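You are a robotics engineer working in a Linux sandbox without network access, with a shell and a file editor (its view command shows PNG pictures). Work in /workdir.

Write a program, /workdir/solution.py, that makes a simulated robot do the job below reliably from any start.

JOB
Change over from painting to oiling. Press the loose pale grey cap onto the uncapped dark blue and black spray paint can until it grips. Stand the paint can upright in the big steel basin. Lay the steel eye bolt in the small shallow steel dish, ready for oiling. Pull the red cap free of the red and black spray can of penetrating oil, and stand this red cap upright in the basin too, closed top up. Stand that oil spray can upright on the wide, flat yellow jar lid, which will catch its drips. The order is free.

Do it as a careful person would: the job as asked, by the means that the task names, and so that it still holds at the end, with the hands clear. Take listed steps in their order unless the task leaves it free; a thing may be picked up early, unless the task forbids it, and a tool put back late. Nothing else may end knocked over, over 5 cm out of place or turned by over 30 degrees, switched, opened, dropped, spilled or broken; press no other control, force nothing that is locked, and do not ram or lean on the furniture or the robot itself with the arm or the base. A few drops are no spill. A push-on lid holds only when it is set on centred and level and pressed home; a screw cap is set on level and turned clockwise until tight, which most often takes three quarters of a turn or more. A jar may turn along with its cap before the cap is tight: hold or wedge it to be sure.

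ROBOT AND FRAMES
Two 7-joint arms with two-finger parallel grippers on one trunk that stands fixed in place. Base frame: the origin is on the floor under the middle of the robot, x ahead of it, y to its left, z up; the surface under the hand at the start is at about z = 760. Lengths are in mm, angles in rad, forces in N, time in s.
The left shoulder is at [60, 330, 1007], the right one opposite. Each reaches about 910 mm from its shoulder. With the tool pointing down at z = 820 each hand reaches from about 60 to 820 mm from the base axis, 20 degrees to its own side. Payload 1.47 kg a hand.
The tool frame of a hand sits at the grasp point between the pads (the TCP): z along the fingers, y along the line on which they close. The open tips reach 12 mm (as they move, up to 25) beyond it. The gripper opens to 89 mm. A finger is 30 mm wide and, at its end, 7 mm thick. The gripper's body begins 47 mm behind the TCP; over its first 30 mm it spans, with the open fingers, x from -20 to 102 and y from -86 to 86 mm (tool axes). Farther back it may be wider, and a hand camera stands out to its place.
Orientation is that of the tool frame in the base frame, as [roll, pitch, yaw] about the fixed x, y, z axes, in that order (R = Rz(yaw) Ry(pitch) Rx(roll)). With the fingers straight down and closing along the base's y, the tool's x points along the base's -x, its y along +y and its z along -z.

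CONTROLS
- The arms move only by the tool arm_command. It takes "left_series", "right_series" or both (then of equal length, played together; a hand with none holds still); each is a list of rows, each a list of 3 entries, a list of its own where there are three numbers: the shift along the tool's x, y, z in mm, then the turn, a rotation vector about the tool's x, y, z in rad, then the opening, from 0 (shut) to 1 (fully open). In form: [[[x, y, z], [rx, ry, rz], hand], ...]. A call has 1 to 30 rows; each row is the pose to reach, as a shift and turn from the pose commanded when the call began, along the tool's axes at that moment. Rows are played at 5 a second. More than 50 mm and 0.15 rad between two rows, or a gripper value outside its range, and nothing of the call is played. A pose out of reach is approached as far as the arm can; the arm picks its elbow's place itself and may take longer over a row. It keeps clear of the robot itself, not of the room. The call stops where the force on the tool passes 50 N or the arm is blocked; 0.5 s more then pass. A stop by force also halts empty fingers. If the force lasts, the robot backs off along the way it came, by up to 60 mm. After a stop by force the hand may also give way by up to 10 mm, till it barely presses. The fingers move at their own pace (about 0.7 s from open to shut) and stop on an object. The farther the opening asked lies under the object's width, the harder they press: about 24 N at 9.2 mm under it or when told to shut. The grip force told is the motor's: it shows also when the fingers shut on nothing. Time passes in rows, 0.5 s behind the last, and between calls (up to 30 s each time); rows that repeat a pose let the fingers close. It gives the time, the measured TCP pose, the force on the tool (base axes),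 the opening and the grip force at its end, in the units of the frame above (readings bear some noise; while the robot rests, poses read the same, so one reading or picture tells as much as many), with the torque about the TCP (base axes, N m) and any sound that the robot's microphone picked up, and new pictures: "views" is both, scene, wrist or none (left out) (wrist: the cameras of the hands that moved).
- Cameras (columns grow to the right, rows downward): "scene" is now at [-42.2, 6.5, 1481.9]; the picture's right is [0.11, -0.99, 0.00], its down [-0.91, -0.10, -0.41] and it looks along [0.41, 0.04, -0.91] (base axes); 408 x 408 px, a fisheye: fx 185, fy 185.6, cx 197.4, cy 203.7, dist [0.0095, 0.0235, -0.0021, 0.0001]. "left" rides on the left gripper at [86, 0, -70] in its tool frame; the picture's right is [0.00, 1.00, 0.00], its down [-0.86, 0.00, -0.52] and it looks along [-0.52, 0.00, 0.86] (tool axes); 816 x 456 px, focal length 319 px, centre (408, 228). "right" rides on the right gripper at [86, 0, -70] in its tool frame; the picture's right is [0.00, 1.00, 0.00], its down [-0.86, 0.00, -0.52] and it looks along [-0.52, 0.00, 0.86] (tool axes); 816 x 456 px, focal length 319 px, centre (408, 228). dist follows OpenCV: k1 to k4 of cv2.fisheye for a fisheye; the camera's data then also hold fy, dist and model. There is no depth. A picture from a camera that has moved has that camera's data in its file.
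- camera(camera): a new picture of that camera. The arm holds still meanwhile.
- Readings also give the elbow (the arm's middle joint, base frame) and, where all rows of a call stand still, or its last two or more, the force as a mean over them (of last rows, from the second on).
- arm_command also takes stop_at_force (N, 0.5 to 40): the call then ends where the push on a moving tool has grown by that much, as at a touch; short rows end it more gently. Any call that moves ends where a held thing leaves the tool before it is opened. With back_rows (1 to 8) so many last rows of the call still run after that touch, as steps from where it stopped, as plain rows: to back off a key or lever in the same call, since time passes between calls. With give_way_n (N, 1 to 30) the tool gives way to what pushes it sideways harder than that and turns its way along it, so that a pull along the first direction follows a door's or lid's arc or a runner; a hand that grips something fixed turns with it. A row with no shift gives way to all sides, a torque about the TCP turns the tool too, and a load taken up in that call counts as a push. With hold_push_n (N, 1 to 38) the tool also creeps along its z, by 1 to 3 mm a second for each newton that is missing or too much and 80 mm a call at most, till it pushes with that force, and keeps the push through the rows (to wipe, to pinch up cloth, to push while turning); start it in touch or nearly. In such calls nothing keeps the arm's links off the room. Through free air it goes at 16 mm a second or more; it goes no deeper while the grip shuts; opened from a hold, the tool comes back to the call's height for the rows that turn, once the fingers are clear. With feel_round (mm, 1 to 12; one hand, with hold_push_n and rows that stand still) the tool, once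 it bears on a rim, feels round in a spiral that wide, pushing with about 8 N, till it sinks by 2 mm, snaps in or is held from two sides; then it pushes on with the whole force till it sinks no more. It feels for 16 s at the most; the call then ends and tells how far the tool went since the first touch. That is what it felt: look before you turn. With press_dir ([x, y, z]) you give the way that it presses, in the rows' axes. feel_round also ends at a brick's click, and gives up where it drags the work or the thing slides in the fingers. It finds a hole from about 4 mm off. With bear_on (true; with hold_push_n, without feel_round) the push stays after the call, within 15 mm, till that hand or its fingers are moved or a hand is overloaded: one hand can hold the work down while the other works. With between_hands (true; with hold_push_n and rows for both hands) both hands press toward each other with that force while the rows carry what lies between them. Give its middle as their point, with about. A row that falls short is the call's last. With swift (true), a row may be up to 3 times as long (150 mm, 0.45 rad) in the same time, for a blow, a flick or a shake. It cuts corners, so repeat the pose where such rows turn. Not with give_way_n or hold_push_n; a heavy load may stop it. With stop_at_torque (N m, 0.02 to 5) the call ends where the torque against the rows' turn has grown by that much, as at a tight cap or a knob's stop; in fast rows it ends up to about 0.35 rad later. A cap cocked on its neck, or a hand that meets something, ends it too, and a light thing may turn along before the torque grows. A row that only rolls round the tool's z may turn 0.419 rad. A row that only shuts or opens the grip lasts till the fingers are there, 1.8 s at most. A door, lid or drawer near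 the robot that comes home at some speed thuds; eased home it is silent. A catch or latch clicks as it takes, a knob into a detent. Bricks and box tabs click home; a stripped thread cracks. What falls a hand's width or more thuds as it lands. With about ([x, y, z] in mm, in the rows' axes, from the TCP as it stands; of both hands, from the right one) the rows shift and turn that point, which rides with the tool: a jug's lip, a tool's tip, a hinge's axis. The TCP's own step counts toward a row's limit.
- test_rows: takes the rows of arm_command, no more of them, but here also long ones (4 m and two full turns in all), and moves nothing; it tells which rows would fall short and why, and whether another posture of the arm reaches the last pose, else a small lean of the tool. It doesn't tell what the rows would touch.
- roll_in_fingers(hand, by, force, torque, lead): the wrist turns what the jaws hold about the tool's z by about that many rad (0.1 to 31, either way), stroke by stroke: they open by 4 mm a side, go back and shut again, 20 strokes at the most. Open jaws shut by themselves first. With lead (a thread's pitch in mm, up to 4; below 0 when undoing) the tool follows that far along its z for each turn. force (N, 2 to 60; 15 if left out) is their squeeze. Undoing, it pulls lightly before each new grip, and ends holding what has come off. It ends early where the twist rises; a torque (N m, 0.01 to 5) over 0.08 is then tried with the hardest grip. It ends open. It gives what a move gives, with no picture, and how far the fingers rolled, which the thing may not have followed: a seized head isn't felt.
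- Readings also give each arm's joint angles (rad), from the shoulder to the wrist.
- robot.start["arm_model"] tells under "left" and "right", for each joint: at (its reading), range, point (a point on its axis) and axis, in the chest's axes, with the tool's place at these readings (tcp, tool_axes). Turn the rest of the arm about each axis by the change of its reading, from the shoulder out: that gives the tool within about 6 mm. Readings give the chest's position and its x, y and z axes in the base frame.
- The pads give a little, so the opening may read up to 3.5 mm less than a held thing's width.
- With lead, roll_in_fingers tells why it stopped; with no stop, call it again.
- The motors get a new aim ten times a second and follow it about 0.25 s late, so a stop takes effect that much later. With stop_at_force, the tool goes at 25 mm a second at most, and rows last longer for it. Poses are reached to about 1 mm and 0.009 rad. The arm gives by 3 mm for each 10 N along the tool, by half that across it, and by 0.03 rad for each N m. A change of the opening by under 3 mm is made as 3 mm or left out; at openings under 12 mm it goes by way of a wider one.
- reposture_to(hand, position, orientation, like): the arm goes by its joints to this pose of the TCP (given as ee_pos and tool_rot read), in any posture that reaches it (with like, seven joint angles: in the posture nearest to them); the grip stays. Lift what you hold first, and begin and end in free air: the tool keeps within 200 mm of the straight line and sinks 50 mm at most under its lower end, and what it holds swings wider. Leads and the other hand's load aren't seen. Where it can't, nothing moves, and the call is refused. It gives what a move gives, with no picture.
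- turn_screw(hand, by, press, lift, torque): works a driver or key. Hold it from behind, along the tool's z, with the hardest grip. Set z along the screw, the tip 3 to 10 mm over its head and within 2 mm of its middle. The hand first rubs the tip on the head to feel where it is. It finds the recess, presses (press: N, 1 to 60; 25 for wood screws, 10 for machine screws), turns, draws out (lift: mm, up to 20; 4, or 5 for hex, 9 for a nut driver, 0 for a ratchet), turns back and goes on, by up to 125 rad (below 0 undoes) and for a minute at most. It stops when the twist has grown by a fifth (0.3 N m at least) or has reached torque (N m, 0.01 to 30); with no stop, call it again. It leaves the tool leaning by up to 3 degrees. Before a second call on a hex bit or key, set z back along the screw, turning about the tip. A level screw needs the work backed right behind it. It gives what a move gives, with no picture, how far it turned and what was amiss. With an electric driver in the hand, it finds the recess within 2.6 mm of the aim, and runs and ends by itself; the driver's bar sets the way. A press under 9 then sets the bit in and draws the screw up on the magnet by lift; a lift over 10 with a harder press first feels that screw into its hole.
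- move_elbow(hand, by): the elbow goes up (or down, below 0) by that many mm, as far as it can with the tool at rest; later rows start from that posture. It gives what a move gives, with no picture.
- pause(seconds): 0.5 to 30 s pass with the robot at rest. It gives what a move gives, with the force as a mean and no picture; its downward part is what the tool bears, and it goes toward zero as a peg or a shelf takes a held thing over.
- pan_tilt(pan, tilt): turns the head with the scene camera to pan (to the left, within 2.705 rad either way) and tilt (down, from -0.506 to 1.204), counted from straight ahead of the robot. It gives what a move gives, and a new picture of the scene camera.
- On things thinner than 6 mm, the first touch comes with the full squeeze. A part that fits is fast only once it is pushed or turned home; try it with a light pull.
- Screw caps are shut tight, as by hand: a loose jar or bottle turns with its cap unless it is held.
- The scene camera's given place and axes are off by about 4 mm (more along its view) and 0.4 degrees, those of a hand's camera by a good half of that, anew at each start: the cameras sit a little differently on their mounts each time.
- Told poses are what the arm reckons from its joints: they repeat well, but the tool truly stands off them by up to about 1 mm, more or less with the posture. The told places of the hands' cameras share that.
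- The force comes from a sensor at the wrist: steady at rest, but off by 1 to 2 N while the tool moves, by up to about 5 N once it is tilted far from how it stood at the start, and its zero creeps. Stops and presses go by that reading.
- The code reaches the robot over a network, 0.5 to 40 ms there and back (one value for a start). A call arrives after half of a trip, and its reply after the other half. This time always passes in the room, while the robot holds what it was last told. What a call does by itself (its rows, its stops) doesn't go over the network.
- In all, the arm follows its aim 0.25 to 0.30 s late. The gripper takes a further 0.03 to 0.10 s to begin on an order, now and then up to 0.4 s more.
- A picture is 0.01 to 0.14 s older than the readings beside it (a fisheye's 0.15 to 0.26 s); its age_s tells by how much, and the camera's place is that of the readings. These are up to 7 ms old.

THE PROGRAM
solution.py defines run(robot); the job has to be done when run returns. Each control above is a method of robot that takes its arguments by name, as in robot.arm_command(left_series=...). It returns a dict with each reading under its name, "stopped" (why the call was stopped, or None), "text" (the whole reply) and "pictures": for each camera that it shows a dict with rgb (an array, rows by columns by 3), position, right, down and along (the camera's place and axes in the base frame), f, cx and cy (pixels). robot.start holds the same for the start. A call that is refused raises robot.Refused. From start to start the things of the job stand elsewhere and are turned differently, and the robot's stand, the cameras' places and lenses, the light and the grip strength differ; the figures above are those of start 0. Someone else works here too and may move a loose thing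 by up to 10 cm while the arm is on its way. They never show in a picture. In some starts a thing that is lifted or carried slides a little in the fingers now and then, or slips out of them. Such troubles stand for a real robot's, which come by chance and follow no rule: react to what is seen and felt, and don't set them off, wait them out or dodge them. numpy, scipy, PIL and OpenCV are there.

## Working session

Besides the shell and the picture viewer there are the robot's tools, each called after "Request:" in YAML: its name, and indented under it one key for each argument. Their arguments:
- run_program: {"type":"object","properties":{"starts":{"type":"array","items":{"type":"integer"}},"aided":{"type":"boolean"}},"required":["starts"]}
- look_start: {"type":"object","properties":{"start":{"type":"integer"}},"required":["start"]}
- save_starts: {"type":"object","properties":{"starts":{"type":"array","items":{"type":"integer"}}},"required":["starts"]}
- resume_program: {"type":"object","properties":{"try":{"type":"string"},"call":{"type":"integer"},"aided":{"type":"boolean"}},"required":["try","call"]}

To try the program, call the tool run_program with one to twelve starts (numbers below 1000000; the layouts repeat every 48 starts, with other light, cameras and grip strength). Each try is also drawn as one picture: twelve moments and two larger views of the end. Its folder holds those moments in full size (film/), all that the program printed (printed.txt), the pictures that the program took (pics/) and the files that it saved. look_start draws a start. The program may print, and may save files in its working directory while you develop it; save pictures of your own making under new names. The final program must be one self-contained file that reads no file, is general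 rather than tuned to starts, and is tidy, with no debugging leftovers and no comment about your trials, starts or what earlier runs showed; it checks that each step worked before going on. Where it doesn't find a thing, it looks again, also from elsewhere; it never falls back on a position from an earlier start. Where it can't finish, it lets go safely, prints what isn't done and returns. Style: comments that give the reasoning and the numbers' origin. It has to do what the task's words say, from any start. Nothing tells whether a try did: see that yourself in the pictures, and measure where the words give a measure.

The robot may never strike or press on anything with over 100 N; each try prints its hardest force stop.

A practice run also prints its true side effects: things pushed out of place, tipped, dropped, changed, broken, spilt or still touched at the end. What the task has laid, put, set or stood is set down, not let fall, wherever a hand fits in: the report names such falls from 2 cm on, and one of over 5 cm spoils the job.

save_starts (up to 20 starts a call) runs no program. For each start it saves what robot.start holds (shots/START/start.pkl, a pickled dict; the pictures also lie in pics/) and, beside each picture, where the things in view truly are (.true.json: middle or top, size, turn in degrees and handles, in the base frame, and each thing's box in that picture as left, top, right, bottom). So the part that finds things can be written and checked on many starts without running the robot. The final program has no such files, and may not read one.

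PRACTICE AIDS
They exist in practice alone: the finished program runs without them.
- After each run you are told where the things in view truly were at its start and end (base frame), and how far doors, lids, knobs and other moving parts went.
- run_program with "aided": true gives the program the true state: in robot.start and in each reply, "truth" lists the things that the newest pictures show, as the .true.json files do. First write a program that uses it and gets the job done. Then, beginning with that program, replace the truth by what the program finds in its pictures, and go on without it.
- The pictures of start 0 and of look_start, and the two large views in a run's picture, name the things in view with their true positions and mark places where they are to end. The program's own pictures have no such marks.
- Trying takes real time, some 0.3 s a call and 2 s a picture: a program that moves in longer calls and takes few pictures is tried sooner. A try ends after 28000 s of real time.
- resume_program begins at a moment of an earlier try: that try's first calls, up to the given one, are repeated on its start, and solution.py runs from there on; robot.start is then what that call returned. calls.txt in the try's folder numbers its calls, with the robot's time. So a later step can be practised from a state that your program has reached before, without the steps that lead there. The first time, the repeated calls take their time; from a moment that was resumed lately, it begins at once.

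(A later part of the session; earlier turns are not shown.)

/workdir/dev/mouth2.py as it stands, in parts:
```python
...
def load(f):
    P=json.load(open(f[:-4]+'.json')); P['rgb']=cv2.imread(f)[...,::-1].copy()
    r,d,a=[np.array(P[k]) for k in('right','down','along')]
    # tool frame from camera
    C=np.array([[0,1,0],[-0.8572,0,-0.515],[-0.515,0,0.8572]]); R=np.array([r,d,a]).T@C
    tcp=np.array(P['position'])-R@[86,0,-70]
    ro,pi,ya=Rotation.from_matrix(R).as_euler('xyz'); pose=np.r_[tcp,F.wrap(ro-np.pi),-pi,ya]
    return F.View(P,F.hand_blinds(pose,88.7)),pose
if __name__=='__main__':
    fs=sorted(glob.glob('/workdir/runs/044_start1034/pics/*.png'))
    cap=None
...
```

View /workdir/dev/m1034.png

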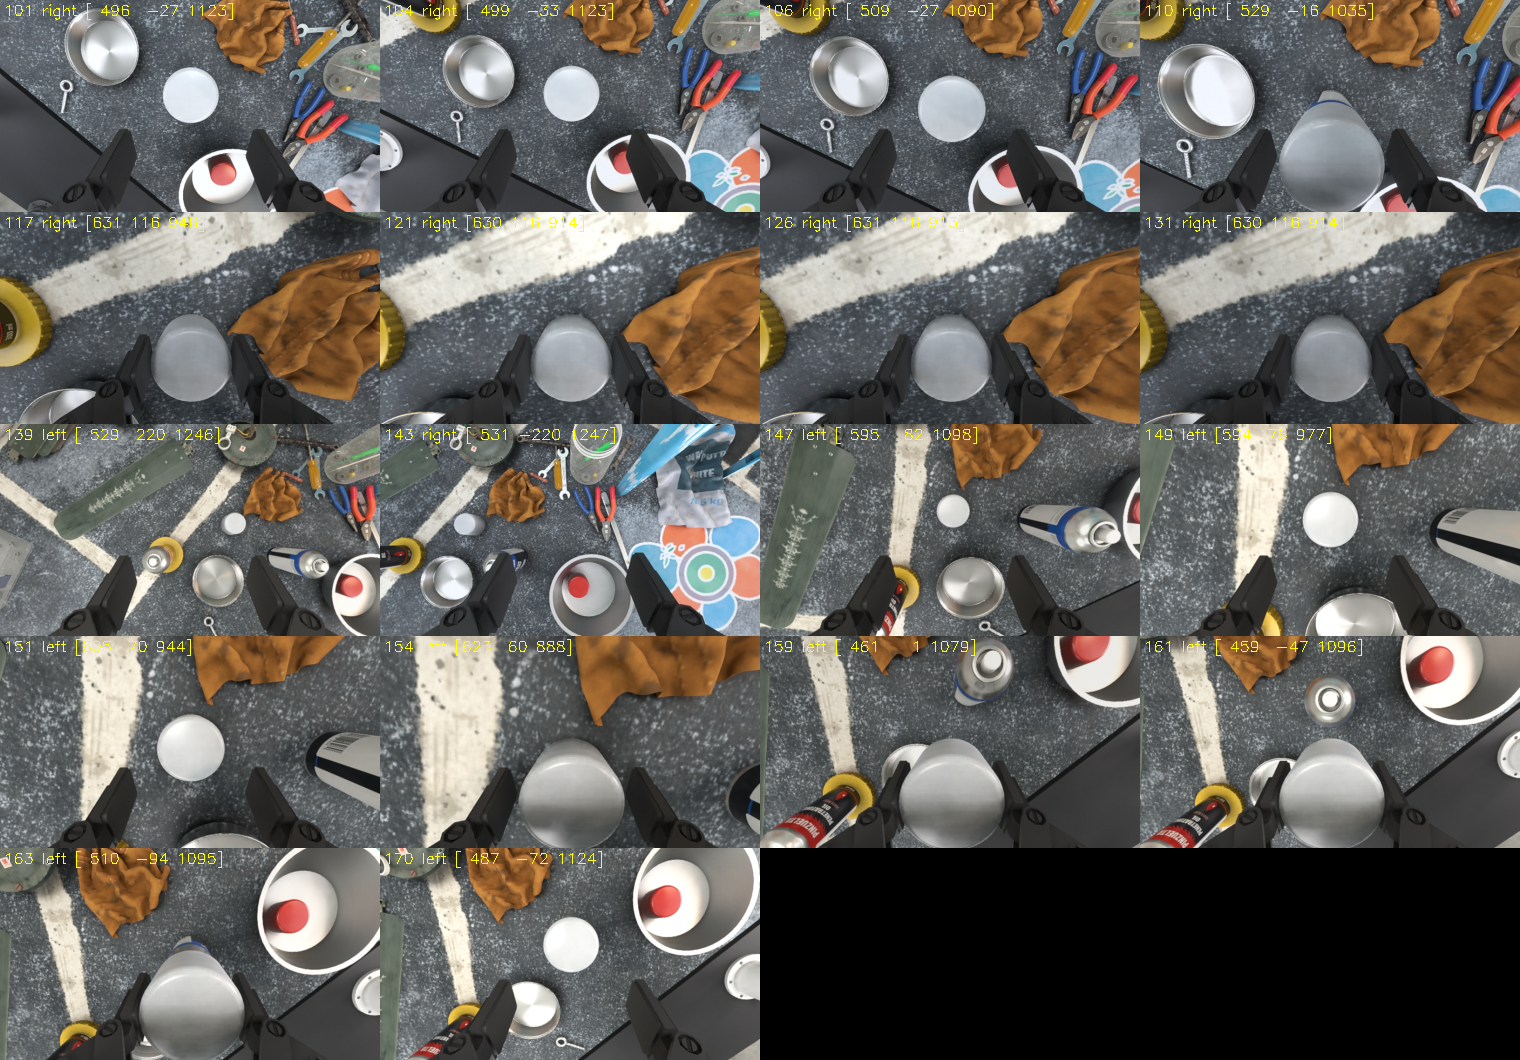

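Request:
run_program:
  starts: [1053,1054,1055,1056,1057,1058,1059,1060,1061,1062,1063,1064]
  aided: false

```text
start 1053: the program ran to its end; ended at 701 s after 457 calls; force stops 0; side effects: none; picture: runs/048_start1053/film.png
truly, at the start (base frame, mm): spray can middle [673.0, -155.0, 849.0], turned 103.0 degrees; steel basin middle [520.0, -330.0, 797.0], turned -90.0 degrees; eye bolt middle [457.0, 210.0, 764.0], turned -34.0 degrees; steel parts dish middle [489.0, 402.0, 781.0], turned 176.0 degrees; penetrating oil can middle [610.0, 2.0, 841.0], turned 57.0 degrees; lid middle [610.0, 2.0, 913.0], turned 57.0 degrees; yellow jar lid middle [630.0, 250.0, 768.0], turned -90.0 degrees; lid middle [450.0, -100.0, 786.0], turned -90.0 degrees
truly, at the end (base frame, mm): spray can middle [555.0, -321.0, 853.0], turned 86.0 degrees; steel basin middle [520.0, -330.0, 797.0], turned -90.0 degrees; eye bolt middle [503.0, 299.0, 764.0], turned -3.0 degrees; steel parts dish middle [489.0, 402.0, 781.0], turned 176.0 degrees; penetrating oil can middle [632.0, 250.0, 857.0], turned 74.0 degrees; lid middle [482.0, -337.0, 787.0], turned -12.0 degrees; yellow jar lid middle [630.0, 250.0, 768.0], turned -90.0 degrees; lid middle [555.0, -321.0, 937.0], turned -122.0 degrees; parts case latch middle [557.0, 716.0, 810.0], turned to -0.0 degrees (shut 0.0, open 90.0)
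truly, parts that move: parts case latch turns from 0 (shut) to 90 (open) degrees: -0 at the start, -0 to -0 on the way, -0 at the end; top middle drawer unit drawer slides from 0 (shut) to 455 (open) mm: 0 at the start, 0 to 0 on the way, 0 at the end; green motor shaft turns from 0 (shut) to 360 (open) degrees: -0 at the start, -0 to -0 on the way, -0 at the end; second middle drawer unit drawer slides from 0 (shut) to 455 (open) mm: 0 at the start, 0 to 0 on the way, 0 at the end; blue pliers handle turns from 0 (shut) to 32 (open) degrees: 0 at the start, 0 to 0 on the way, 0 at the end; red pliers handle turns from 0 (shut) to 32 (open) degrees: -0 at the start, -0 to -0 on the way, -0 at the end; third middle drawer unit drawer slides from 0 (shut) to 455 (open) mm: 0 at the start, 0 to 0 on the way, 0 at the end; top left drawer unit drawer slides from 0 (shut) to 455 (open) mm: 0 at the start, 0 to 0 on the way, 0 at the end
Next: pull the red cap off the oil can
Next: stand the oil can on the yellow lid
Next: set the grey cap on the paint can
Next: stand the paint can in the basin
Next: lay the eye bolt in the dish
  the fingers missed the eye bolt
Next: lay the eye bolt in the dish
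  no hand can do that with the eye bolt
Next: lay the eye bolt in the dish
  no hand can do that with the eye bolt
  the fingers missed the eye bolt
Next: stand the oil can on the yellow lid
Next: lay the eye bolt in the dish
  no hand can do that with the eye bolt
  no hand can do that with the eye bolt
Next: stand the oil can on the yellow lid
Next: lay the eye bolt in the dish
  no hand can do that with the eye bolt
  the fingers missed the eye bolt
Next: stand the oil can on the yellow lid
Next: lay the eye bolt in the dish
  no hand can do that with the eye bolt
  no hand can do that with the eye bolt
Next: stand the oil can on the yellow lid
Next: lay the eye bolt in the dish
  no hand can do that with the eye bolt
  no hand can do that with the eye bolt
Next: stand the oil can on the yellow lid
Next: lay the eye bolt in the dish
  no hand can do that with the eye bolt
  no hand can do that with the eye bolt
Next: stand the oil can on the yellow lid
Not done: lay the eye bolt in the dish

start 1054: the program ran to its end; ended at 242 s after 159 calls; force stops 0; side effects: none; picture: runs/048_start1054/film.png
truly, at the start (base frame, mm): spray can middle [535.0, -2.0, 849.0], turned -55.0 degrees; steel basin middle [570.0, -330.0, 797.0], turned -90.0 degrees; eye bolt middle [665.0, 29.0, 764.0], turned -1.0 degrees; steel parts dish middle [530.0, 494.0, 781.0], turned -6.0 degrees; penetrating oil can middle [650.0, 100.0, 841.0], turned -90.0 degrees; lid middle [650.0, 100.0, 913.0], turned -90.0 degrees; yellow jar lid middle [680.0, 250.0, 768.0], turned -90.0 degrees; lid middle [500.0, -100.0, 786.0], turned -90.0 degrees
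truly, at the end (base frame, mm): spray can middle [535.0, -329.0, 853.0], turned -87.0 degrees; steel basin middle [570.0, -330.0, 797.0], turned -90.0 degrees; eye bolt middle [532.0, 493.0, 778.0], turned 15.0 degrees; steel parts dish middle [530.0, 494.0, 781.0], turned -6.0 degrees; penetrating oil can middle [680.0, 249.0, 857.0], turned -90.0 degrees; lid middle [610.0, -330.0, 787.0], turned -175.0 degrees; yellow jar lid middle [680.0, 250.0, 768.0], turned -90.0 degrees; lid middle [535.0, -329.0, 937.0], turned -122.0 degrees; parts case latch middle [607.0, 716.0, 810.0], turned to -0.0 degrees (shut 0.0, open 90.0)
truly, parts that move: parts case latch turns from 0 (shut) to 90 (open) degrees: -0 at the start, -0 to -0 on the way, -0 at the end; top middle drawer unit drawer slides from 0 (shut) to 455 (open) mm: 0 at the start, 0 to 0 on the way, 0 at the end; second middle drawer unit drawer slides from 0 (shut) to 455 (open) mm: 0 at the start, 0 to 0 on the way, 0 at the end; blue pliers handle turns from 0 (shut) to 32 (open) degrees: 0 at the start, 0 to 0 on the way, 0 at the end; red pliers handle turns from 0 (shut) to 32 (open) degrees: -0 at the start, -0 to -0 on the way, -0 at the end; third middle drawer unit drawer slides from 0 (shut) to 455 (open) mm: 0 at the start, 0 to 0 on the way, 0 at the end; top left drawer unit drawer slides from 0 (shut) to 455 (open) mm: 0 at the start, 0 to 0 on the way, 0 at the end; parts case lid turns from 0 (shut) to 115 (open) degrees: -0 at the start, -0 to -0 on the way, -0 at the end
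Next: pull the red cap off the oil can
Next: stand the oil can on the yellow lid
Next: set the grey cap on the paint can
Next: stand the paint can in the basin
Next: lay the eye bolt in the dish
The job is done.

start 1055: the program ran to its end; ended at 276 s after 181 calls; force stops 0; side effects: none; picture: runs/048_start1055/film.png
truly, at the start (base frame, mm): spray can middle [612.0, 3.0, 849.0], turned -108.0 degrees; steel basin middle [570.0, -280.0, 797.0], turned -90.0 degrees; eye bolt middle [504.0, 192.0, 764.0], turned 110.0 degrees; steel parts dish middle [504.0, 428.0, 781.0], turned 70.0 degrees; penetrating oil can middle [715.0, 38.0, 841.0], turned -5.0 degrees; lid middle [715.0, 38.0, 913.0], turned -5.0 degrees; yellow jar lid middle [680.0, 300.0, 768.0], turned -90.0 degrees; lid middle [500.0, -50.0, 786.0], turned -90.0 degrees
truly, at the end (base frame, mm): spray can middle [606.0, -268.0, 853.0], turned -121.0 degrees; steel basin middle [570.0, -280.0, 797.0], turned -90.0 degrees; eye bolt middle [504.0, 427.0, 778.0], turned -176.0 degrees; steel parts dish middle [504.0, 428.0, 781.0], turned 70.0 degrees; penetrating oil can middle [682.0, 299.0, 857.0], turned 10.0 degrees; lid middle [529.0, -290.0, 787.0], turned -101.0 degrees; yellow jar lid middle [680.0, 300.0, 768.0], turned -90.0 degrees; lid middle [606.0, -268.0, 937.0], turned -89.0 degrees
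truly, parts that move: top middle drawer unit drawer slides from 0 (shut) to 455 (open) mm: 0 at the start, 0 to 0 on the way, 0 at the end; blue pliers handle turns from 0 (shut) to 32 (open) degrees: 0 at the start, 0 to 0 on the way, 0 at the end; second middle drawer unit drawer slides from 0 (shut) to 455 (open) mm: 0 at the start, 0 to 0 on the way, 0 at the end; red pliers handle turns from 0 (shut) to 32 (open) degrees: -0 at the start, -0 to -0 on the way, -0 at the end; third middle drawer unit drawer slides from 0 (shut) to 455 (open) mm: 0 at the start, 0 to 0 on the way, 0 at the end; parts case latch turns from 0 (shut) to 90 (open) degrees: -0 at the start, -0 to -0 on the way, -0 at the end; top left drawer unit drawer slides from 0 (shut) to 455 (open) mm: 0 at the start, 0 to 0 on the way, 0 at the end; second left drawer unit drawer slides from 0 (shut) to 455 (open) mm: 0 at the start, 0 to 0 on the way, 0 at the end
Next: pull the red cap off the oil can
Next: pull the red cap off the oil can
Next: stand the oil can on the yellow lid
Next: set the grey cap on the paint can
Next: stand the paint can in the basin
Next: lay the eye bolt in the dish
The job is done.

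start 1056: the program ran to its end; ended at 238 s after 159 calls; force stops 0; side effects: none; picture: runs/048_start1056/film.png
truly, at the start (base frame, mm): spray can middle [688.0, 6.0, 849.0], turned -165.0 degrees; steel basin middle [520.0, -280.0, 797.0], turned -90.0 degrees; eye bolt middle [527.0, 45.0, 764.0], turned 80.0 degrees; steel parts dish middle [426.0, 524.0, 781.0], turned 21.0 degrees; penetrating oil can middle [690.0, 126.0, 841.0], turned 79.0 degrees; lid middle [690.0, 126.0, 913.0], turned 79.0 degrees; yellow jar lid middle [630.0, 300.0, 768.0], turned -90.0 degrees; lid middle [450.0, -50.0, 786.0], turned -90.0 degrees
truly, at the end (base frame, mm): spray can middle [489.0, -260.0, 853.0], turned 178.0 degrees; steel basin middle [520.0, -280.0, 797.0], turned -90.0 degrees; eye bolt middle [431.0, 524.0, 778.0], turned 30.0 degrees; steel parts dish middle [426.0, 524.0, 781.0], turned 21.0 degrees; penetrating oil can middle [633.0, 299.0, 857.0], turned 94.0 degrees; lid middle [558.0, -278.0, 787.0], turned 10.0 degrees; yellow jar lid middle [630.0, 300.0, 768.0], turned -90.0 degrees; lid middle [489.0, -260.0, 937.0], turned -107.0 degrees; parts case latch middle [557.0, 766.0, 810.0], turned to -0.0 degrees (shut 0.0, open 90.0)
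truly, parts that move: parts case latch turns from 0 (shut) to 90 (open) degrees: -0 at the start, -0 to -0 on the way, -0 at the end; top middle drawer unit drawer slides from 0 (shut) to 455 (open) mm: 0 at the start, 0 to 0 on the way, 0 at the end; green motor shaft turns from 0 (shut) to 360 (open) degrees: -0 at the start, -0 to -0 on the way, -0 at the end; second middle drawer unit drawer slides from 0 (shut) to 455 (open) mm: 0 at the start, 0 to 0 on the way, 0 at the end; blue pliers handle turns from 0 (shut) to 32 (open) degrees: 0 at the start, 0 to 0 on the way, 0 at the end; red pliers handle turns from 0 (shut) to 32 (open) degrees: -0 at the start, -0 to -0 on the way, -0 at the end; third middle drawer unit drawer slides from 0 (shut) to 455 (open) mm: 0 at the start, 0 to 0 on the way, 0 at the end; top left drawer unit drawer slides from 0 (shut) to 455 (open) mm: 0 at the start, 0 to 0 on the way, 0 at the end
Next: pull the red cap off the oil can
Next: stand the oil can on the yellow lid
Next: set the grey cap on the paint can
Next: stand the paint can in the basin
Next: lay the eye bolt in the dish
The job is done.

start 1057: the program ran to its end; ended at 234 s after 158 calls; force stops 0; side effects: none; picture: runs/048_start1057/film.png
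truly, at the start (base frame, mm): spray can middle [674.0, -56.0, 849.0], turned -114.0 degrees; steel basin middle [520.0, -280.0, 797.0], turned -90.0 degrees; eye bolt middle [533.0, 160.0, 764.0], turned 169.0 degrees; steel parts dish middle [468.0, 502.0, 781.0], turned -143.0 degrees; penetrating oil can middle [630.0, 65.0, 841.0], turned -121.0 degrees; lid middle [630.0, 65.0, 913.0], turned -121.0 degrees; yellow jar lid middle [630.0, 300.0, 768.0], turned -90.0 degrees; lid middle [450.0, -50.0, 786.0], turned -90.0 degrees
truly, at the end (base frame, mm): spray can middle [554.0, -261.0, 853.0], turned -129.0 degrees; steel basin middle [520.0, -280.0, 797.0], turned -90.0 degrees; eye bolt middle [470.0, 502.0, 778.0], turned -165.0 degrees; steel parts dish middle [468.0, 502.0, 781.0], turned -143.0 degrees; penetrating oil can middle [630.0, 299.0, 857.0], turned -106.0 degrees; lid middle [488.0, -300.0, 787.0], turned 177.0 degrees; yellow jar lid middle [630.0, 300.0, 768.0], turned -90.0 degrees; lid middle [554.0, -261.0, 937.0], turned -108.0 degrees; parts case latch middle [557.0, 766.0, 810.0], turned to -0.0 degrees (shut 0.0, open 90.0)
truly, parts that move: parts case latch turns from 0 (shut) to 90 (open) degrees: -0 at the start, -0 to -0 on the way, -0 at the end; top middle drawer unit drawer slides from 0 (shut) to 455 (open) mm: 0 at the start, 0 to 0 on the way, 0 at the end; green motor shaft turns from 0 (shut) to 360 (open) degrees: -0 at the start, -0 to -0 on the way, -0 at the end; second middle drawer unit drawer slides from 0 (shut) to 455 (open) mm: 0 at the start, 0 to 0 on the way, 0 at the end; blue pliers handle turns from 0 (shut) to 32 (open) degrees: 0 at the start, 0 to 0 on the way, 0 at the end; red pliers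 handle turns from 0 (shut) to 32 (open) degrees: -0 at the start, -0 to -0 on the way, -0 at the end; top left drawer unit drawer slides from 0 (shut) to 455 (open) mm: 0 at the start, 0 to 0 on the way, 0 at the end; parts case lid turns from 0 (shut) to 115 (open) degrees: -0 at the start, -0 to -0 on the way, -0 at the end
Next: pull the red cap off the oil can
Next: stand the oil can on the yellow lid
Next: set the grey cap on the paint can
Next: stand the paint can in the basin
Next: lay the eye bolt in the dish
The job is done.

start 1058: the program ran to its end; ended at 236 s after 156 calls; force stops 0; side effects: none; picture: runs/048_start1058/film.png
truly, at the start (base frame, mm): spray can middle [683.0, -12.0, 849.0], turned -43.0 degrees; steel basin middle [570.0, -230.0, 797.0], turned -90.0 degrees; eye bolt middle [484.0, 108.0, 764.0], turned -155.0 degrees; steel parts dish middle [508.0, 377.0, 781.0], turned -124.0 degrees; penetrating oil can middle [716.0, 97.0, 841.0], turned -113.0 degrees; lid middle [716.0, 97.0, 913.0], turned -113.0 degrees; yellow jar lid middle [680.0, 350.0, 768.0], turned -90.0 degrees; lid middle [500.0, 0.0, 786.0], turned -90.0 degrees
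truly, at the end (base frame, mm): spray can middle [537.0, -212.0, 853.0], turned -57.0 degrees; steel basin middle [570.0, -230.0, 797.0], turned -90.0 degrees; eye bolt middle [509.0, 377.0, 778.0], turned -165.0 degrees; steel parts dish middle [508.0, 377.0, 781.0], turned -124.0 degrees; penetrating oil can middle [682.0, 351.0, 857.0], turned -82.0 degrees; lid middle [608.0, -231.0, 787.0], turned -158.0 degrees; yellow jar lid middle [680.0, 350.0, 768.0], turned -90.0 degrees; lid middle [537.0, -212.0, 937.0], turned -103.0 degrees
truly, parts that move: top middle drawer unit drawer slides from 0 (shut) to 455 (open) mm: 0 at the start, 0 to 0 on the way, 0 at the end; green motor shaft turns from 0 (shut) to 360 (open) degrees: -0 at the start, -0 to -0 on the way, -0 at the end; second middle drawer unit drawer slides from 0 (shut) to 455 (open) mm: 0 at the start, 0 to 0 on the way, 0 at the end; blue pliers handle turns from 0 (shut) to 32 (open) degrees: 0 at the start, 0 to 0 on the way, 0 at the end; red pliers handle turns from 0 (shut) to 32 (open) degrees: -0 at the start, -0 to -0 on the way, -0 at the end; third middle drawer unit drawer slides from 0 (shut) to 455 (open) mm: 0 at the start, 0 to 0 on the way, 0 at the end
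Next: pull the red cap off the oil can
Next: stand the oil can on the yellow lid
Next: set the grey cap on the paint can
Next: stand the paint can in the basin
Next: lay the eye bolt in the dish
The job is done.

start 1059: the program ran to its end; ended at 267 s after 180 calls; force stops 0; side effects: none; picture: runs/048_start1059/film.png
truly, at the start (base frame, mm): spray can middle [712.0, -92.0, 849.0], turned -150.0 degrees; steel basin middle [620.0, -280.0, 797.0], turned -90.0 degrees; eye bolt middle [599.0, 66.0, 764.0], turned 128.0 degrees; steel parts dish middle [550.0, 346.0, 781.0], turned 57.0 degrees; penetrating oil can middle [703.0, 57.0, 841.0], turned 96.0 degrees; lid middle [703.0, 57.0, 913.0], turned 96.0 degrees; yellow jar lid middle [730.0, 300.0, 768.0], turned -90.0 degrees; lid middle [550.0, -50.0, 786.0], turned -90.0 degrees
truly, at the end (base frame, mm): spray can middle [581.0, -280.0, 853.0], turned -150.0 degrees; steel basin middle [620.0, -280.0, 797.0], turned -90.0 degrees; eye bolt middle [552.0, 346.0, 778.0], turned 180.0 degrees; steel parts dish middle [550.0, 346.0, 781.0], turned 57.0 degrees; penetrating oil can middle [730.0, 301.0, 857.0], turned 119.0 degrees; lid middle [655.0, -280.0, 787.0], turned 14.0 degrees; yellow jar lid middle [730.0, 300.0, 768.0], turned -90.0 degrees; lid middle [581.0, -280.0, 937.0], turned -93.0 degrees
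truly, parts that move: top middle drawer unit drawer slides from 0 (shut) to 455 (open) mm: 0 at the start, 0 to 0 on the way, 0 at the end; second middle drawer unit drawer slides from 0 (shut) to 455 (open) mm: 0 at the start, 0 to 0 on the way, 0 at the end; blue pliers handle turns from 0 (shut) to 32 (open) degrees: 0 at the start, 0 to 0 on the way, 0 at the end; red pliers handle turns from 0 (shut) to 32 (open) degrees: -0 at the start, -0 to -0 on the way, -0 at the end; third middle drawer unit drawer slides from 0 (shut) to 455 (open) mm: 0 at the start, 0 to 0 on the way, 0 at the end; parts case latch turns from 0 (shut) to 90 (open) degrees: -0 at the start, -0 to -0 on the way, -0 at the end; top left drawer unit drawer slides from 0 (shut) to 455 (open) mm: 0 at the start, 0 to 0 on the way, 0 at the end
Next: pull the red cap off the oil can
Next: stand the oil can on the yellow lid
Next: set the grey cap on the paint can
Next: stand the paint can in the basin
Next: lay the eye bolt in the dish
  the eye bolt slipped from the fingers
Next: lay the eye bolt in the dish
The job is done.

start 1060: the program ran to its end; ended at 258 s after 167 calls; force stops 0; side effects: none; picture: runs/048_start1060/film.png
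truly, at the start (base frame, mm): spray can middle [827.0, 92.0, 849.0], turned -1.0 degrees; steel basin middle [570.0, -280.0, 797.0], turned -90.0 degrees; eye bolt middle [484.0, 205.0, 764.0], turned -96.0 degrees; steel parts dish middle [539.0, 508.0, 781.0], turned 15.0 degrees; penetrating oil can middle [688.0, 8.0, 841.0], turned -144.0 degrees; lid middle [688.0, 8.0, 913.0], turned -144.0 degrees; yellow jar lid middle [680.0, 300.0, 768.0], turned -90.0 degrees; lid middle [500.0, -50.0, 786.0], turned -90.0 degrees
truly, at the end (base frame, mm): spray can middle [536.0, -260.0, 853.0], turned -31.0 degrees; steel basin middle [570.0, -280.0, 797.0], turned -90.0 degrees; eye bolt middle [541.0, 509.0, 778.0], turned 15.0 degrees; steel parts dish middle [539.0, 508.0, 781.0], turned 15.0 degrees; penetrating oil can middle [682.0, 302.0, 857.0], turned -125.0 degrees; lid middle [610.0, -279.0, 787.0], turned 121.0 degrees; yellow jar lid middle [680.0, 300.0, 768.0], turned -90.0 degrees; lid middle [536.0, -260.0, 937.0], turned -135.0 degrees
truly, parts that move: top middle drawer unit drawer slides from 0 (shut) to 455 (open) mm: 0 at the start, 0 to 0 on the way, 0 at the end; green motor shaft turns from 0 (shut) to 360 (open) degrees: -0 at the start, -0 to -0 on the way, -0 at the end; second middle drawer unit drawer slides from 0 (shut) to 455 (open) mm: 0 at the start, 0 to 0 on the way, 0 at the end; blue pliers handle turns from 0 (shut) to 32 (open) degrees: 0 at the start, 0 to 0 on the way, 0 at the end; red pliers handle turns from 0 (shut) to 32 (open) degrees: -0 at the start, -0 to -0 on the way, -0 at the end; third middle drawer unit drawer slides from 0 (shut) to 455 (open) mm: 0 at the start, 0 to 0 on the way, 0 at the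 end; parts case latch turns from 0 (shut) to 90 (open) degrees: -0 at the start, -0 to -0 on the way, -0 at the end; top left drawer unit drawer slides from 0 (shut) to 455 (open) mm: 0 at the start, 0 to 0 on the way, 0 at the end
Next: pull the red cap off the oil can
Next: stand the oil can on the yellow lid
Next: set the grey cap on the paint can
Next: stand the paint can in the basin
Next: lay the eye bolt in the dish
The job is done.

start 1061: the program ran to its end; ended at 222 s after 153 calls; force stops 0; side effects: none; picture: runs/048_start1061/film.png
truly, at the start (base frame, mm): spray can middle [665.0, -98.0, 849.0], turned 149.0 degrees; steel basin middle [570.0, -280.0, 797.0], turned -90.0 degrees; eye bolt middle [517.0, 184.0, 764.0], turned 175.0 degrees; steel parts dish middle [481.0, 375.0, 781.0], turned 133.0 degrees; penetrating oil can middle [679.0, 64.0, 841.0], turned -112.0 degrees; lid middle [679.0, 64.0, 913.0], turned -112.0 degrees; yellow jar lid middle [680.0, 300.0, 768.0], turned -90.0 degrees; lid middle [500.0, -50.0, 786.0], turned -90.0 degrees
truly, at the end (base frame, mm): spray can middle [536.0, -259.0, 853.0], turned 147.0 degrees; steel basin middle [570.0, -280.0, 797.0], turned -90.0 degrees; eye bolt middle [483.0, 374.0, 778.0], turned 180.0 degrees; steel parts dish middle [481.0, 375.0, 781.0], turned 133.0 degrees; penetrating oil can middle [683.0, 299.0, 857.0], turned -87.0 degrees; lid middle [610.0, -279.0, 787.0], turned 154.0 degrees; yellow jar lid middle [680.0, 300.0, 768.0], turned -90.0 degrees; lid middle [536.0, -259.0, 937.0], turned -92.0 degrees
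truly, parts that move: top middle drawer unit drawer slides from 0 (shut) to 455 (open) mm: 0 at the start, 0 to 0 on the way, 0 at the end; green motor shaft turns from 0 (shut) to 360 (open) degrees: -0 at the start, -0 to -0 on the way, -0 at the end; second middle drawer unit drawer slides from 0 (shut) to 455 (open) mm: 0 at the start, 0 to 0 on the way, 0 at the end; blue pliers handle turns from 0 (shut) to 32 (open) degrees: 0 at the start, 0 to 0 on the way, 0 at the end; red pliers handle turns from 0 (shut) to 32 (open) degrees: -0 at the start, -0 to -0 on the way, -0 at the end; third middle drawer unit drawer slides from 0 (shut) to 455 (open) mm: 0 at the start, 0 to 0 on the way, 0 at the end; top left drawer unit drawer slides from 0 (shut) to 455 (open) mm: 0 at the start, 0 to 0 on the way, 0 at the end
Next: pull the red cap off the oil can
Next: stand the oil can on the yellow lid
Next: set the grey cap on the paint can
Next: stand the paint can in the basin
Next: lay the eye bolt in the dish
The job is done.

start 1062: the program ran to its end; ended at 267 s after 177 calls; force stops 0; side effects: none; picture: runs/048_start1062/film.png
truly, at the start (base frame, mm): spray can middle [674.0, 20.0, 849.0], turned 105.0 degrees; steel basin middle [620.0, -280.0, 797.0], turned -90.0 degrees; eye bolt middle [534.0, 214.0, 764.0], turned -6.0 degrees; steel parts dish middle [548.0, 357.0, 781.0], turned 57.0 degrees; penetrating oil can middle [749.0, 119.0, 841.0], turned 74.0 degrees; lid middle [749.0, 119.0, 913.0], turned 74.0 degrees; yellow jar lid middle [730.0, 300.0, 768.0], turned -90.0 degrees; lid middle [550.0, -50.0, 786.0], turned -90.0 degrees
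truly, at the end (base frame, mm): spray can middle [652.0, -252.0, 853.0], turned 88.0 degrees; steel basin middle [620.0, -280.0, 797.0], turned -90.0 degrees; eye bolt middle [550.0, 357.0, 778.0], turned 0.0 degrees; steel parts dish middle [548.0, 357.0, 781.0], turned 57.0 degrees; penetrating oil can middle [732.0, 300.0, 857.0], turned 95.0 degrees; lid middle [591.0, -306.0, 787.0], turned 14.0 degrees; yellow jar lid middle [730.0, 300.0, 768.0], turned -90.0 degrees; lid middle [652.0, -252.0, 937.0], turned -107.0 degrees
truly, parts that move: top middle drawer unit drawer slides from 0 (shut) to 455 (open) mm: 0 at the start, 0 to 0 on the way, 0 at the end; second middle drawer unit drawer slides from 0 (shut) to 455 (open) mm: 0 at the start, 0 to 0 on the way, 0 at the end; blue pliers handle turns from 0 (shut) to 32 (open) degrees: 0 at the start, 0 to 0 on the way, 0 at the end; red pliers handle turns from 0 (shut) to 32 (open) degrees: -0 at the start, -0 to -0 on the way, -0 at the end; third middle drawer unit drawer slides from 0 (shut) to 455 (open) mm: 0 at the start, 0 to 0 on the way, 0 at the end; parts case latch turns from 0 (shut) to 90 (open) degrees: -0 at the start, -0 to -0 on the way, -0 at the end; top left drawer unit drawer slides from 0 (shut) to 455 (open) mm: 0 at the start, 0 to 0 on the way, 0 at the end
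Next: pull the red cap off the oil can
Next: pull the red cap off the oil can
Next: stand the oil can on the yellow lid
Next: set the grey cap on the paint can
Next: stand the paint can in the basin
Next: lay the eye bolt in the dish
The job is done.

start 1063: the program ran to its end; ended at 497 s after 355 calls; force stops 0; side effects: basin was pushed out of place; jar/cap was pushed out of place; picture: runs/048_start1063/film.png
truly, at the start (base frame, mm): spray can middle [789.0, -145.0, 849.0], turned -100.0 degrees; steel basin middle [620.0, -330.0, 797.0], turned -90.0 degrees; eye bolt middle [513.0, 119.0, 764.0], turned 101.0 degrees; steel parts dish middle [519.0, 352.0, 781.0], turned -113.0 degrees; penetrating oil can middle [750.0, 57.0, 841.0], turned 30.0 degrees; lid middle [750.0, 57.0, 913.0], turned 30.0 degrees; yellow jar lid middle [730.0, 250.0, 768.0], turned -90.0 degrees; lid middle [550.0, -100.0, 786.0], turned -90.0 degrees
truly, at the end (base frame, mm): spray can middle [604.0, -391.0, 853.0], turned -115.0 degrees; steel basin middle [566.0, -402.0, 797.0], turned -121.0 degrees; eye bolt middle [520.0, 351.0, 778.0], turned 180.0 degrees; steel parts dish middle [519.0, 352.0, 781.0], turned -113.0 degrees; penetrating oil can middle [709.0, 504.0, 857.0], turned 18.0 degrees; lid middle [527.0, -408.0, 787.0], turned -46.0 degrees; yellow jar lid middle [710.0, 504.0, 768.0], turned 125.0 degrees; lid middle [604.0, -391.0, 937.0], turned -121.0 degrees
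truly, parts that move: top middle drawer unit drawer slides from 0 (shut) to 455 (open) mm: 0 at the start, 0 to 0 on the way, 0 at the end; green motor shaft turns from 0 (shut) to 360 (open) degrees: -0 at the start, -0 to -0 on the way, -0 at the end; second middle drawer unit drawer slides from 0 (shut) to 455 (open) mm: 0 at the start, 0 to 0 on the way, 0 at the end; blue pliers handle turns from 0 (shut) to 32 (open) degrees: 0 at the start, 0 to 0 on the way, 0 at the end; red pliers handle turns from 0 (shut) to 32 (open) degrees: -0 at the start, -0 to -0 on the way, -0 at the end; third middle drawer unit drawer slides from 0 (shut) to 455 (open) mm: 0 at the start, 0 to 0 on the way, 0 at the end; top left drawer unit drawer slides from 0 (shut) to 455 (open) mm: 0 at the start, 0 to 0 on the way, 0 at the end; parts case lid turns from 0 (shut) to 115 (open) degrees: -0 at the start, -0 to -0 on the way, -0 at the end
Next: pull the red cap off the oil can
  the place for the red cap could not be made out
  the red cap did not come to rest as it should
Next: stand the red cap in the basin
  the red cap did not come to rest as it should
Next: stand the red cap in the basin
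Next: stand the oil can on the yellow lid
  the oil can slipped from the fingers
Next: stand the oil can on the yellow lid
  the oil can is not where it was
Next: stand the oil can up again
Next: stand the oil can up again
Next: stand the oil can on the yellow lid
Next: set the grey cap on the paint can
Next: stand the paint can in the basin
Next: lay the eye bolt in the dish
The job is done.

start 1064: the program ran to its end; ended at 260 s after 177 calls; force stops 0; side effects: none; picture: runs/048_start1064/film.png
truly, at the start (base frame, mm): spray can middle [708.0, -111.0, 849.0], turned 12.0 degrees; steel basin middle [570.0, -280.0, 797.0], turned -90.0 degrees; eye bolt middle [611.0, 39.0, 764.0], turned 179.0 degrees; steel parts dish middle [551.0, 542.0, 781.0], turned 95.0 degrees; penetrating oil can middle [755.0, 124.0, 841.0], turned 7.0 degrees; lid middle [755.0, 124.0, 913.0], turned 7.0 degrees; yellow jar lid middle [680.0, 300.0, 768.0], turned -90.0 degrees; lid middle [500.0, -50.0, 786.0], turned -90.0 degrees
truly, at the end (base frame, mm): spray can middle [606.0, -266.0, 853.0], turned 12.0 degrees; steel basin middle [570.0, -280.0, 797.0], turned -90.0 degrees; eye bolt middle [553.0, 542.0, 778.0], turned -165.0 degrees; steel parts dish middle [551.0, 542.0, 781.0], turned 95.0 degrees; penetrating oil can middle [683.0, 301.0, 857.0], turned 22.0 degrees; lid middle [531.0, -289.0, 787.0], turned -63.0 degrees; yellow jar lid middle [680.0, 300.0, 768.0], turned -90.0 degrees; lid middle [606.0, -266.0, 937.0], turned -91.0 degrees
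truly, parts that move: top middle drawer unit drawer slides from 0 (shut) to 455 (open) mm: 0 at the start, 0 to 0 on the way, 0 at the end; second middle drawer unit drawer slides from 0 (shut) to 455 (open) mm: 0 at the start, 0 to 0 on the way, 0 at the end; blue pliers handle turns from 0 (shut) to 32 (open) degrees: 0 at the start, 0 to 0 on the way, 0 at the end; red pliers handle turns from 0 (shut) to 32 (open) degrees: -0 at the start, -0 to -0 on the way, -0 at the end; third middle drawer unit drawer slides from 0 (shut) to 455 (open) mm: 0 at the start, 0 to 0 on the way, 0 at the end; parts case latch turns from 0 (shut) to 90 (open) degrees: -0 at the start, -0 to -0 on the way, -0 at the end; top left drawer unit drawer slides from 0 (shut) to 455 (open) mm: 0 at the start, 0 to 0 on the way, 0 at the end; parts case lid turns from 0 (shut) to 115 (open) degrees: -0 at the start, -0 to -0 on the way, -0 at the end
Next: pull the red cap off the oil can
Next: pull the red cap off the oil can
Next: stand the oil can on the yellow lid
Next: set the grey cap on the paint can
Next: stand the paint can in the basin
Next: lay the eye bolt in the dish
The job is done.
```

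```bash
cd /workdir; cat > dev/mp.py <<'E'
# mp.py rundir from to [cols] [step] -> dev/m.png montage of the pictures of calls from..to
import cv2,glob,json,numpy as np,sys
d,a,b=sys.argv[1],int(sys.argv[2]),int(sys.argv[3]); cols=int(sys.argv[4]) if len(sys.argv)>4 else 4; step=int(sys.argv[5]) if len(sys.argv)>5 else 1
fs=sorted(glob.glob(d+'/pics/*.png'))
cams=[int(l.split()[0]) for l in open(d+'/calls.txt') if l.split()[3]=='camera']
fs=fs[-len(cams):]
ims=[]; w=1500//cols
for c,f in [(c,f) for c,f in zip(cams,fs) if a<=c<=b][::step][:28]:
    P=json.load(open(f[:-4]+'.json'))
    im=cv2.resize(cv2.imread(f),(w,w*456//816),interpolation=cv2.INTER_AREA); cv2.putText(im,f'{c} {f.split("_")[-1][0]} {np.round(P["position"]).astype(int)}',(3,15),0,0.5,(0,255,255),1); ims.append(im)
while len(ims)%cols: ims.append(0*ims[0])
cv2.imwrite('/workdir/dev/m.png',np.vstack([np.hstack(ims[i:i+cols]) for i in range(0,len(ims),cols)]))
E
python dev/mp.py runs/048_start1063 0 100; awk '$1>=1 && $1<=110{printf "%s:%s:%s ",$1,$2,substr($4,1,3)}' runs/048_start1063/calls.txt
```

```text
1:0.1:cam 2:0.3:cam 3:2.2:arm 4:6.5:rep 5:8.0:arm 6:12.2:rep 7:14.4:arm 8:14.5:cam 9:15.4:arm 10:17.7:rep 11:19.9:arm 12:20.0:cam 13:32.3:arm 14:34.0:rep 15:36.3:rep 16:36.3:cam 17:39.3:arm 18:39.4:cam 19:41.3:arm 20:41.4:cam 21:42.6:arm 22:42.6:cam 23:43.7:arm 24:43.7:cam 25:44.6:arm 26:44.6:cam 27:45.9:arm 28:50.0:arm 29:50.1:cam 30:51.2:arm 31:54.0:arm 32:55.2:arm 33:59.8:arm 34:60.8:arm 35:62.0:arm 36:64.9:arm 37:68.0:rep 38:73.0:arm 39:74.3:arm 40:75.1:arm 41:75.1:cam 42:79.2:arm 43:80.0:arm 44:80.0:cam 45:82.0:arm 46:82.1:cam 47:83.4:arm 48:83.4:cam 49:84.5:arm 50:84.5:cam 51:85.6:arm 52:85.7:cam 53:86.7:arm 54:86.8:cam 55:87.8:arm 56:87.9:cam 57:88.9:arm 58:89.0:cam 59:90.1:arm 60:90.1:cam 61:91.2:arm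 62:91.2:cam 63:92.3:arm 64:92.4:cam 65:96.6:arm 66:96.6:cam 67:100.4:arm 68:100.5:cam 69:101.5:arm 70:102.3:arm 71:103.0:arm 72:104.0:arm 73:105.2:arm 74:105.2:cam 75:106.1:arm 76:107.0:arm 77:107.9:arm 78:108.7:arm 79:109.6:arm 80:110.7:arm 81:110.7:cam 82:111.6:arm 83:112.5:arm 84:113.3:arm 85:114.1:arm 86:115.1:arm 87:116.2:arm 88:116.2:cam 89:117.1:arm 90:118.2:arm 91:119.2:arm 92:120.4:arm 93:122.3:arm 94:125.0:rep 95:128.0:arm 96:128.1:cam 97:129.8:arm 98:131.5:rep 99:134.5:arm 100:134.6:cam 101:140.9:arm 102:140.9:cam 103:142.3:arm 104:142.4:cam 105:143.4:arm 106:143.4:cam 107:144.3:arm 108:147.1:arm 109:147.2:cam 110:149.1:arm 
```

View /workdir/dev/m.png

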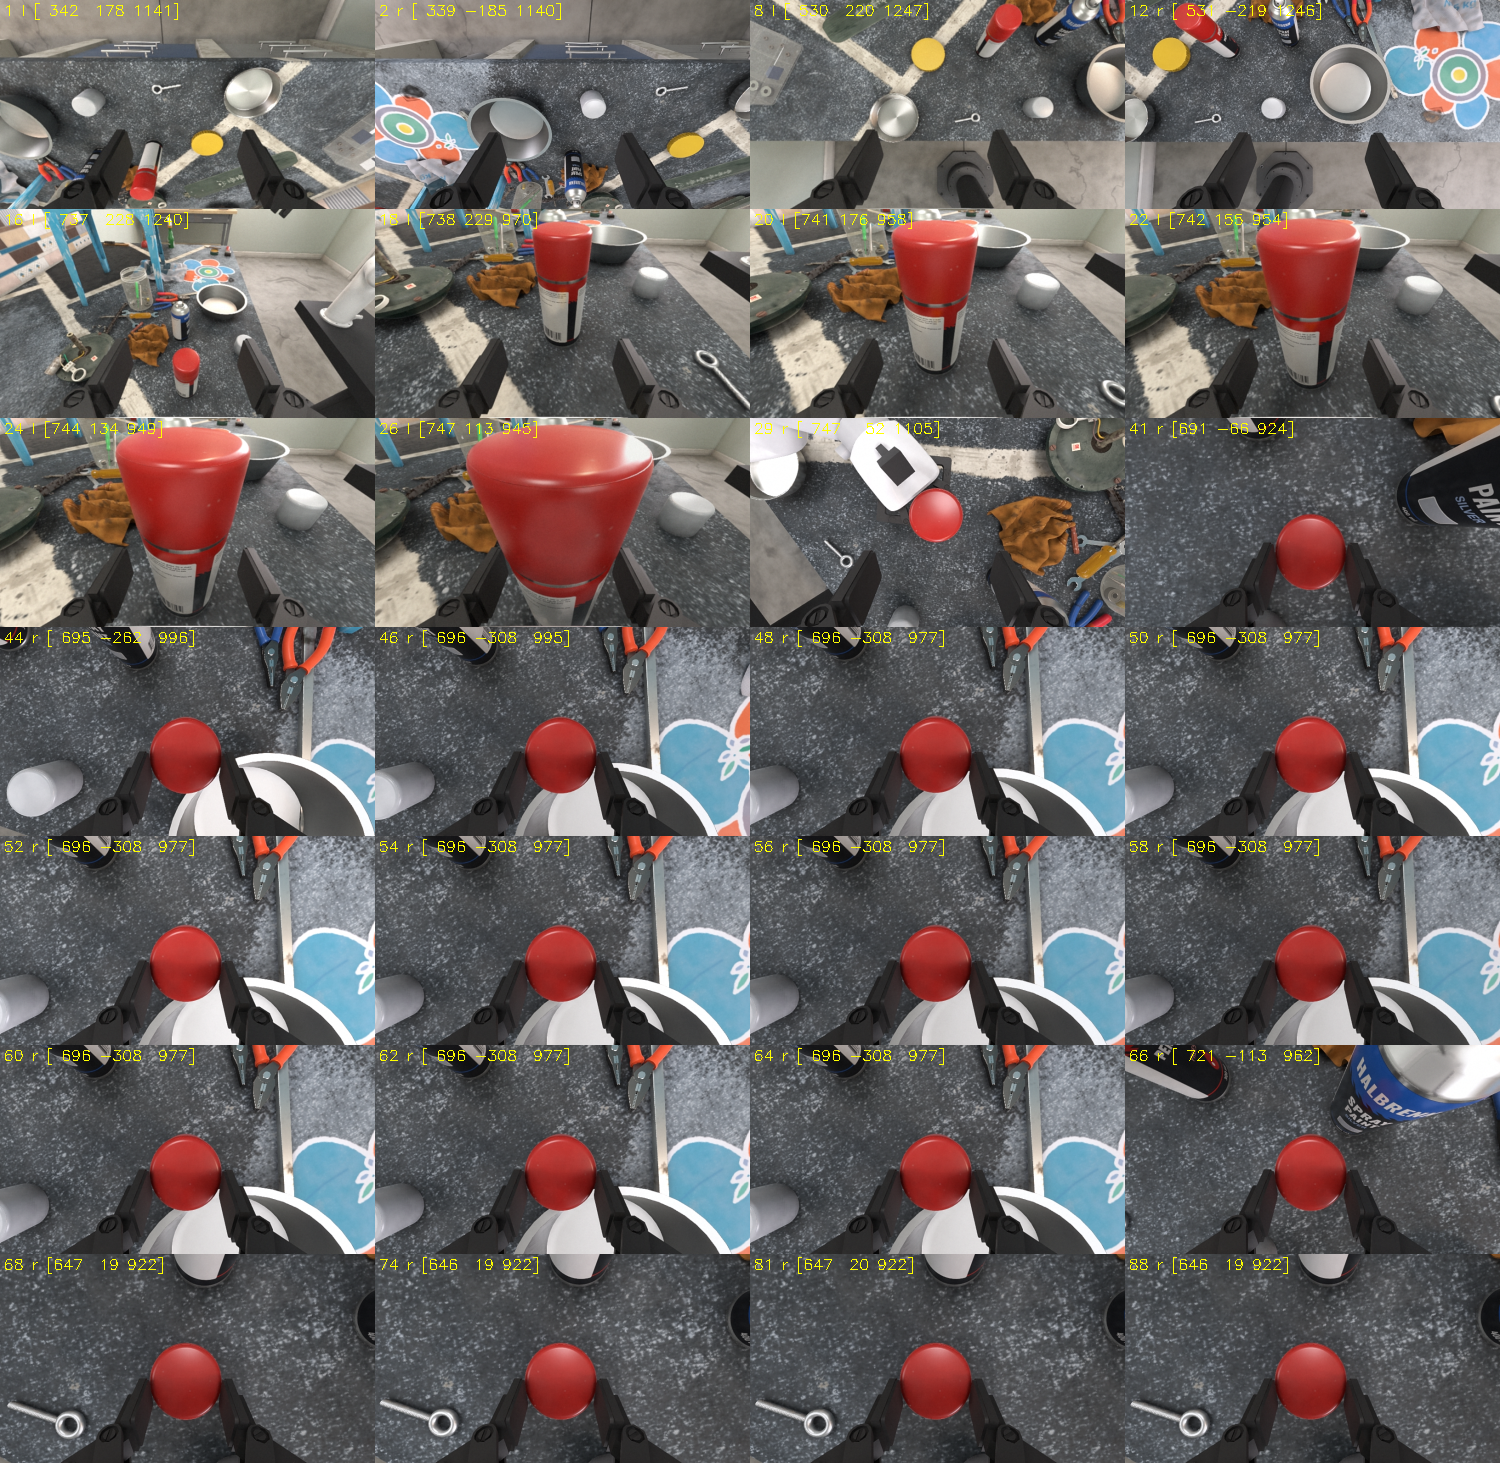

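```bash
cd /workdir; python dev/mp.py runs/048_start1063 160 262 5; awk '$1>=160 && $1<=262{printf "%s:%s:%s ",$1,$2,substr($4,1,3)}' runs/048_start1063/calls.txt; ls runs/048_start1063/film | tr '\n' ' '
```

```text
160:213.3:arm 161:214.3:arm 162:217.9:arm 163:217.9:cam 164:222.2:arm 165:222.2:cam 166:225.0:arm 167:225.0:cam 168:226.2:arm 169:227.0:arm 170:230.1:arm 171:232.2:arm 172:232.2:cam 173:233.5:arm 174:234.7:arm 175:234.7:cam 176:237.3:arm 177:238.6:rep 178:242.2:arm 179:243.1:arm 180:243.1:cam 181:244.9:arm 182:244.9:cam 183:246.7:arm 184:247.5:arm 185:250.3:arm 186:250.3:cam 187:251.8:arm 188:252.8:arm 189:257.3:arm 190:258.5:arm 191:259.8:arm 192:260.6:arm 193:263.1:pau 194:264.2:arm 195:265.1:arm 196:265.2:cam 197:268.5:arm 198:268.5:cam 199:269.6:arm 200:271.4:rep 201:273.6:arm 202:273.6:cam 203:285.5:arm 204:287.2:rep 205:291.2:arm 206:291.2:cam 207:292.6:arm 208:292.6:cam 209:293.7:arm 210:293.7:cam 211:294.6:arm 212:298.2:arm 213:298.3:cam 214:299.7:arm 215:300.7:arm 216:302.4:arm 217:304.8:arm 218:308.4:arm 219:308.4:cam 220:309.3:arm 221:310.7:arm 222:312.8:arm 223:312.8:cam 224:313.9:arm 225:315.1:arm 226:315.1:cam 227:317.7:arm 228:317.7:cam 229:320.0:arm 230:320.1:cam 231:321.1:arm 232:321.1:cam 233:322.9:arm 234:325.7:arm 235:325.7:cam 236:327.0:arm 237:333.7:arm 238:336.5:arm 239:337.3:arm 240:338.1:arm 241:340.2:arm 242:341.1:arm 243:342.3:arm 244:342.4:cam 245:348.0:arm 246:349.8:arm 247:350.5:arm 248:350.6:cam 249:351.5:arm 250:351.5:cam 251:352.4:arm 252:355.2:arm 253:355.2:cam 254:356.7:arm 255:357.7:arm 256:366.5:arm 257:366.5:cam 258:369.7:arm 259:369.7:cam 260:370.6:arm 261:371.4:arm 262:372.8:arm 00_0s.png 01_32s.png 02_55s.png 03_80s.png 04_102s.png 05_128s.png 06_167s.png 07_208s.png 08_261s.png 09_337s.png 10_417s.png 11_497s.png 
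```

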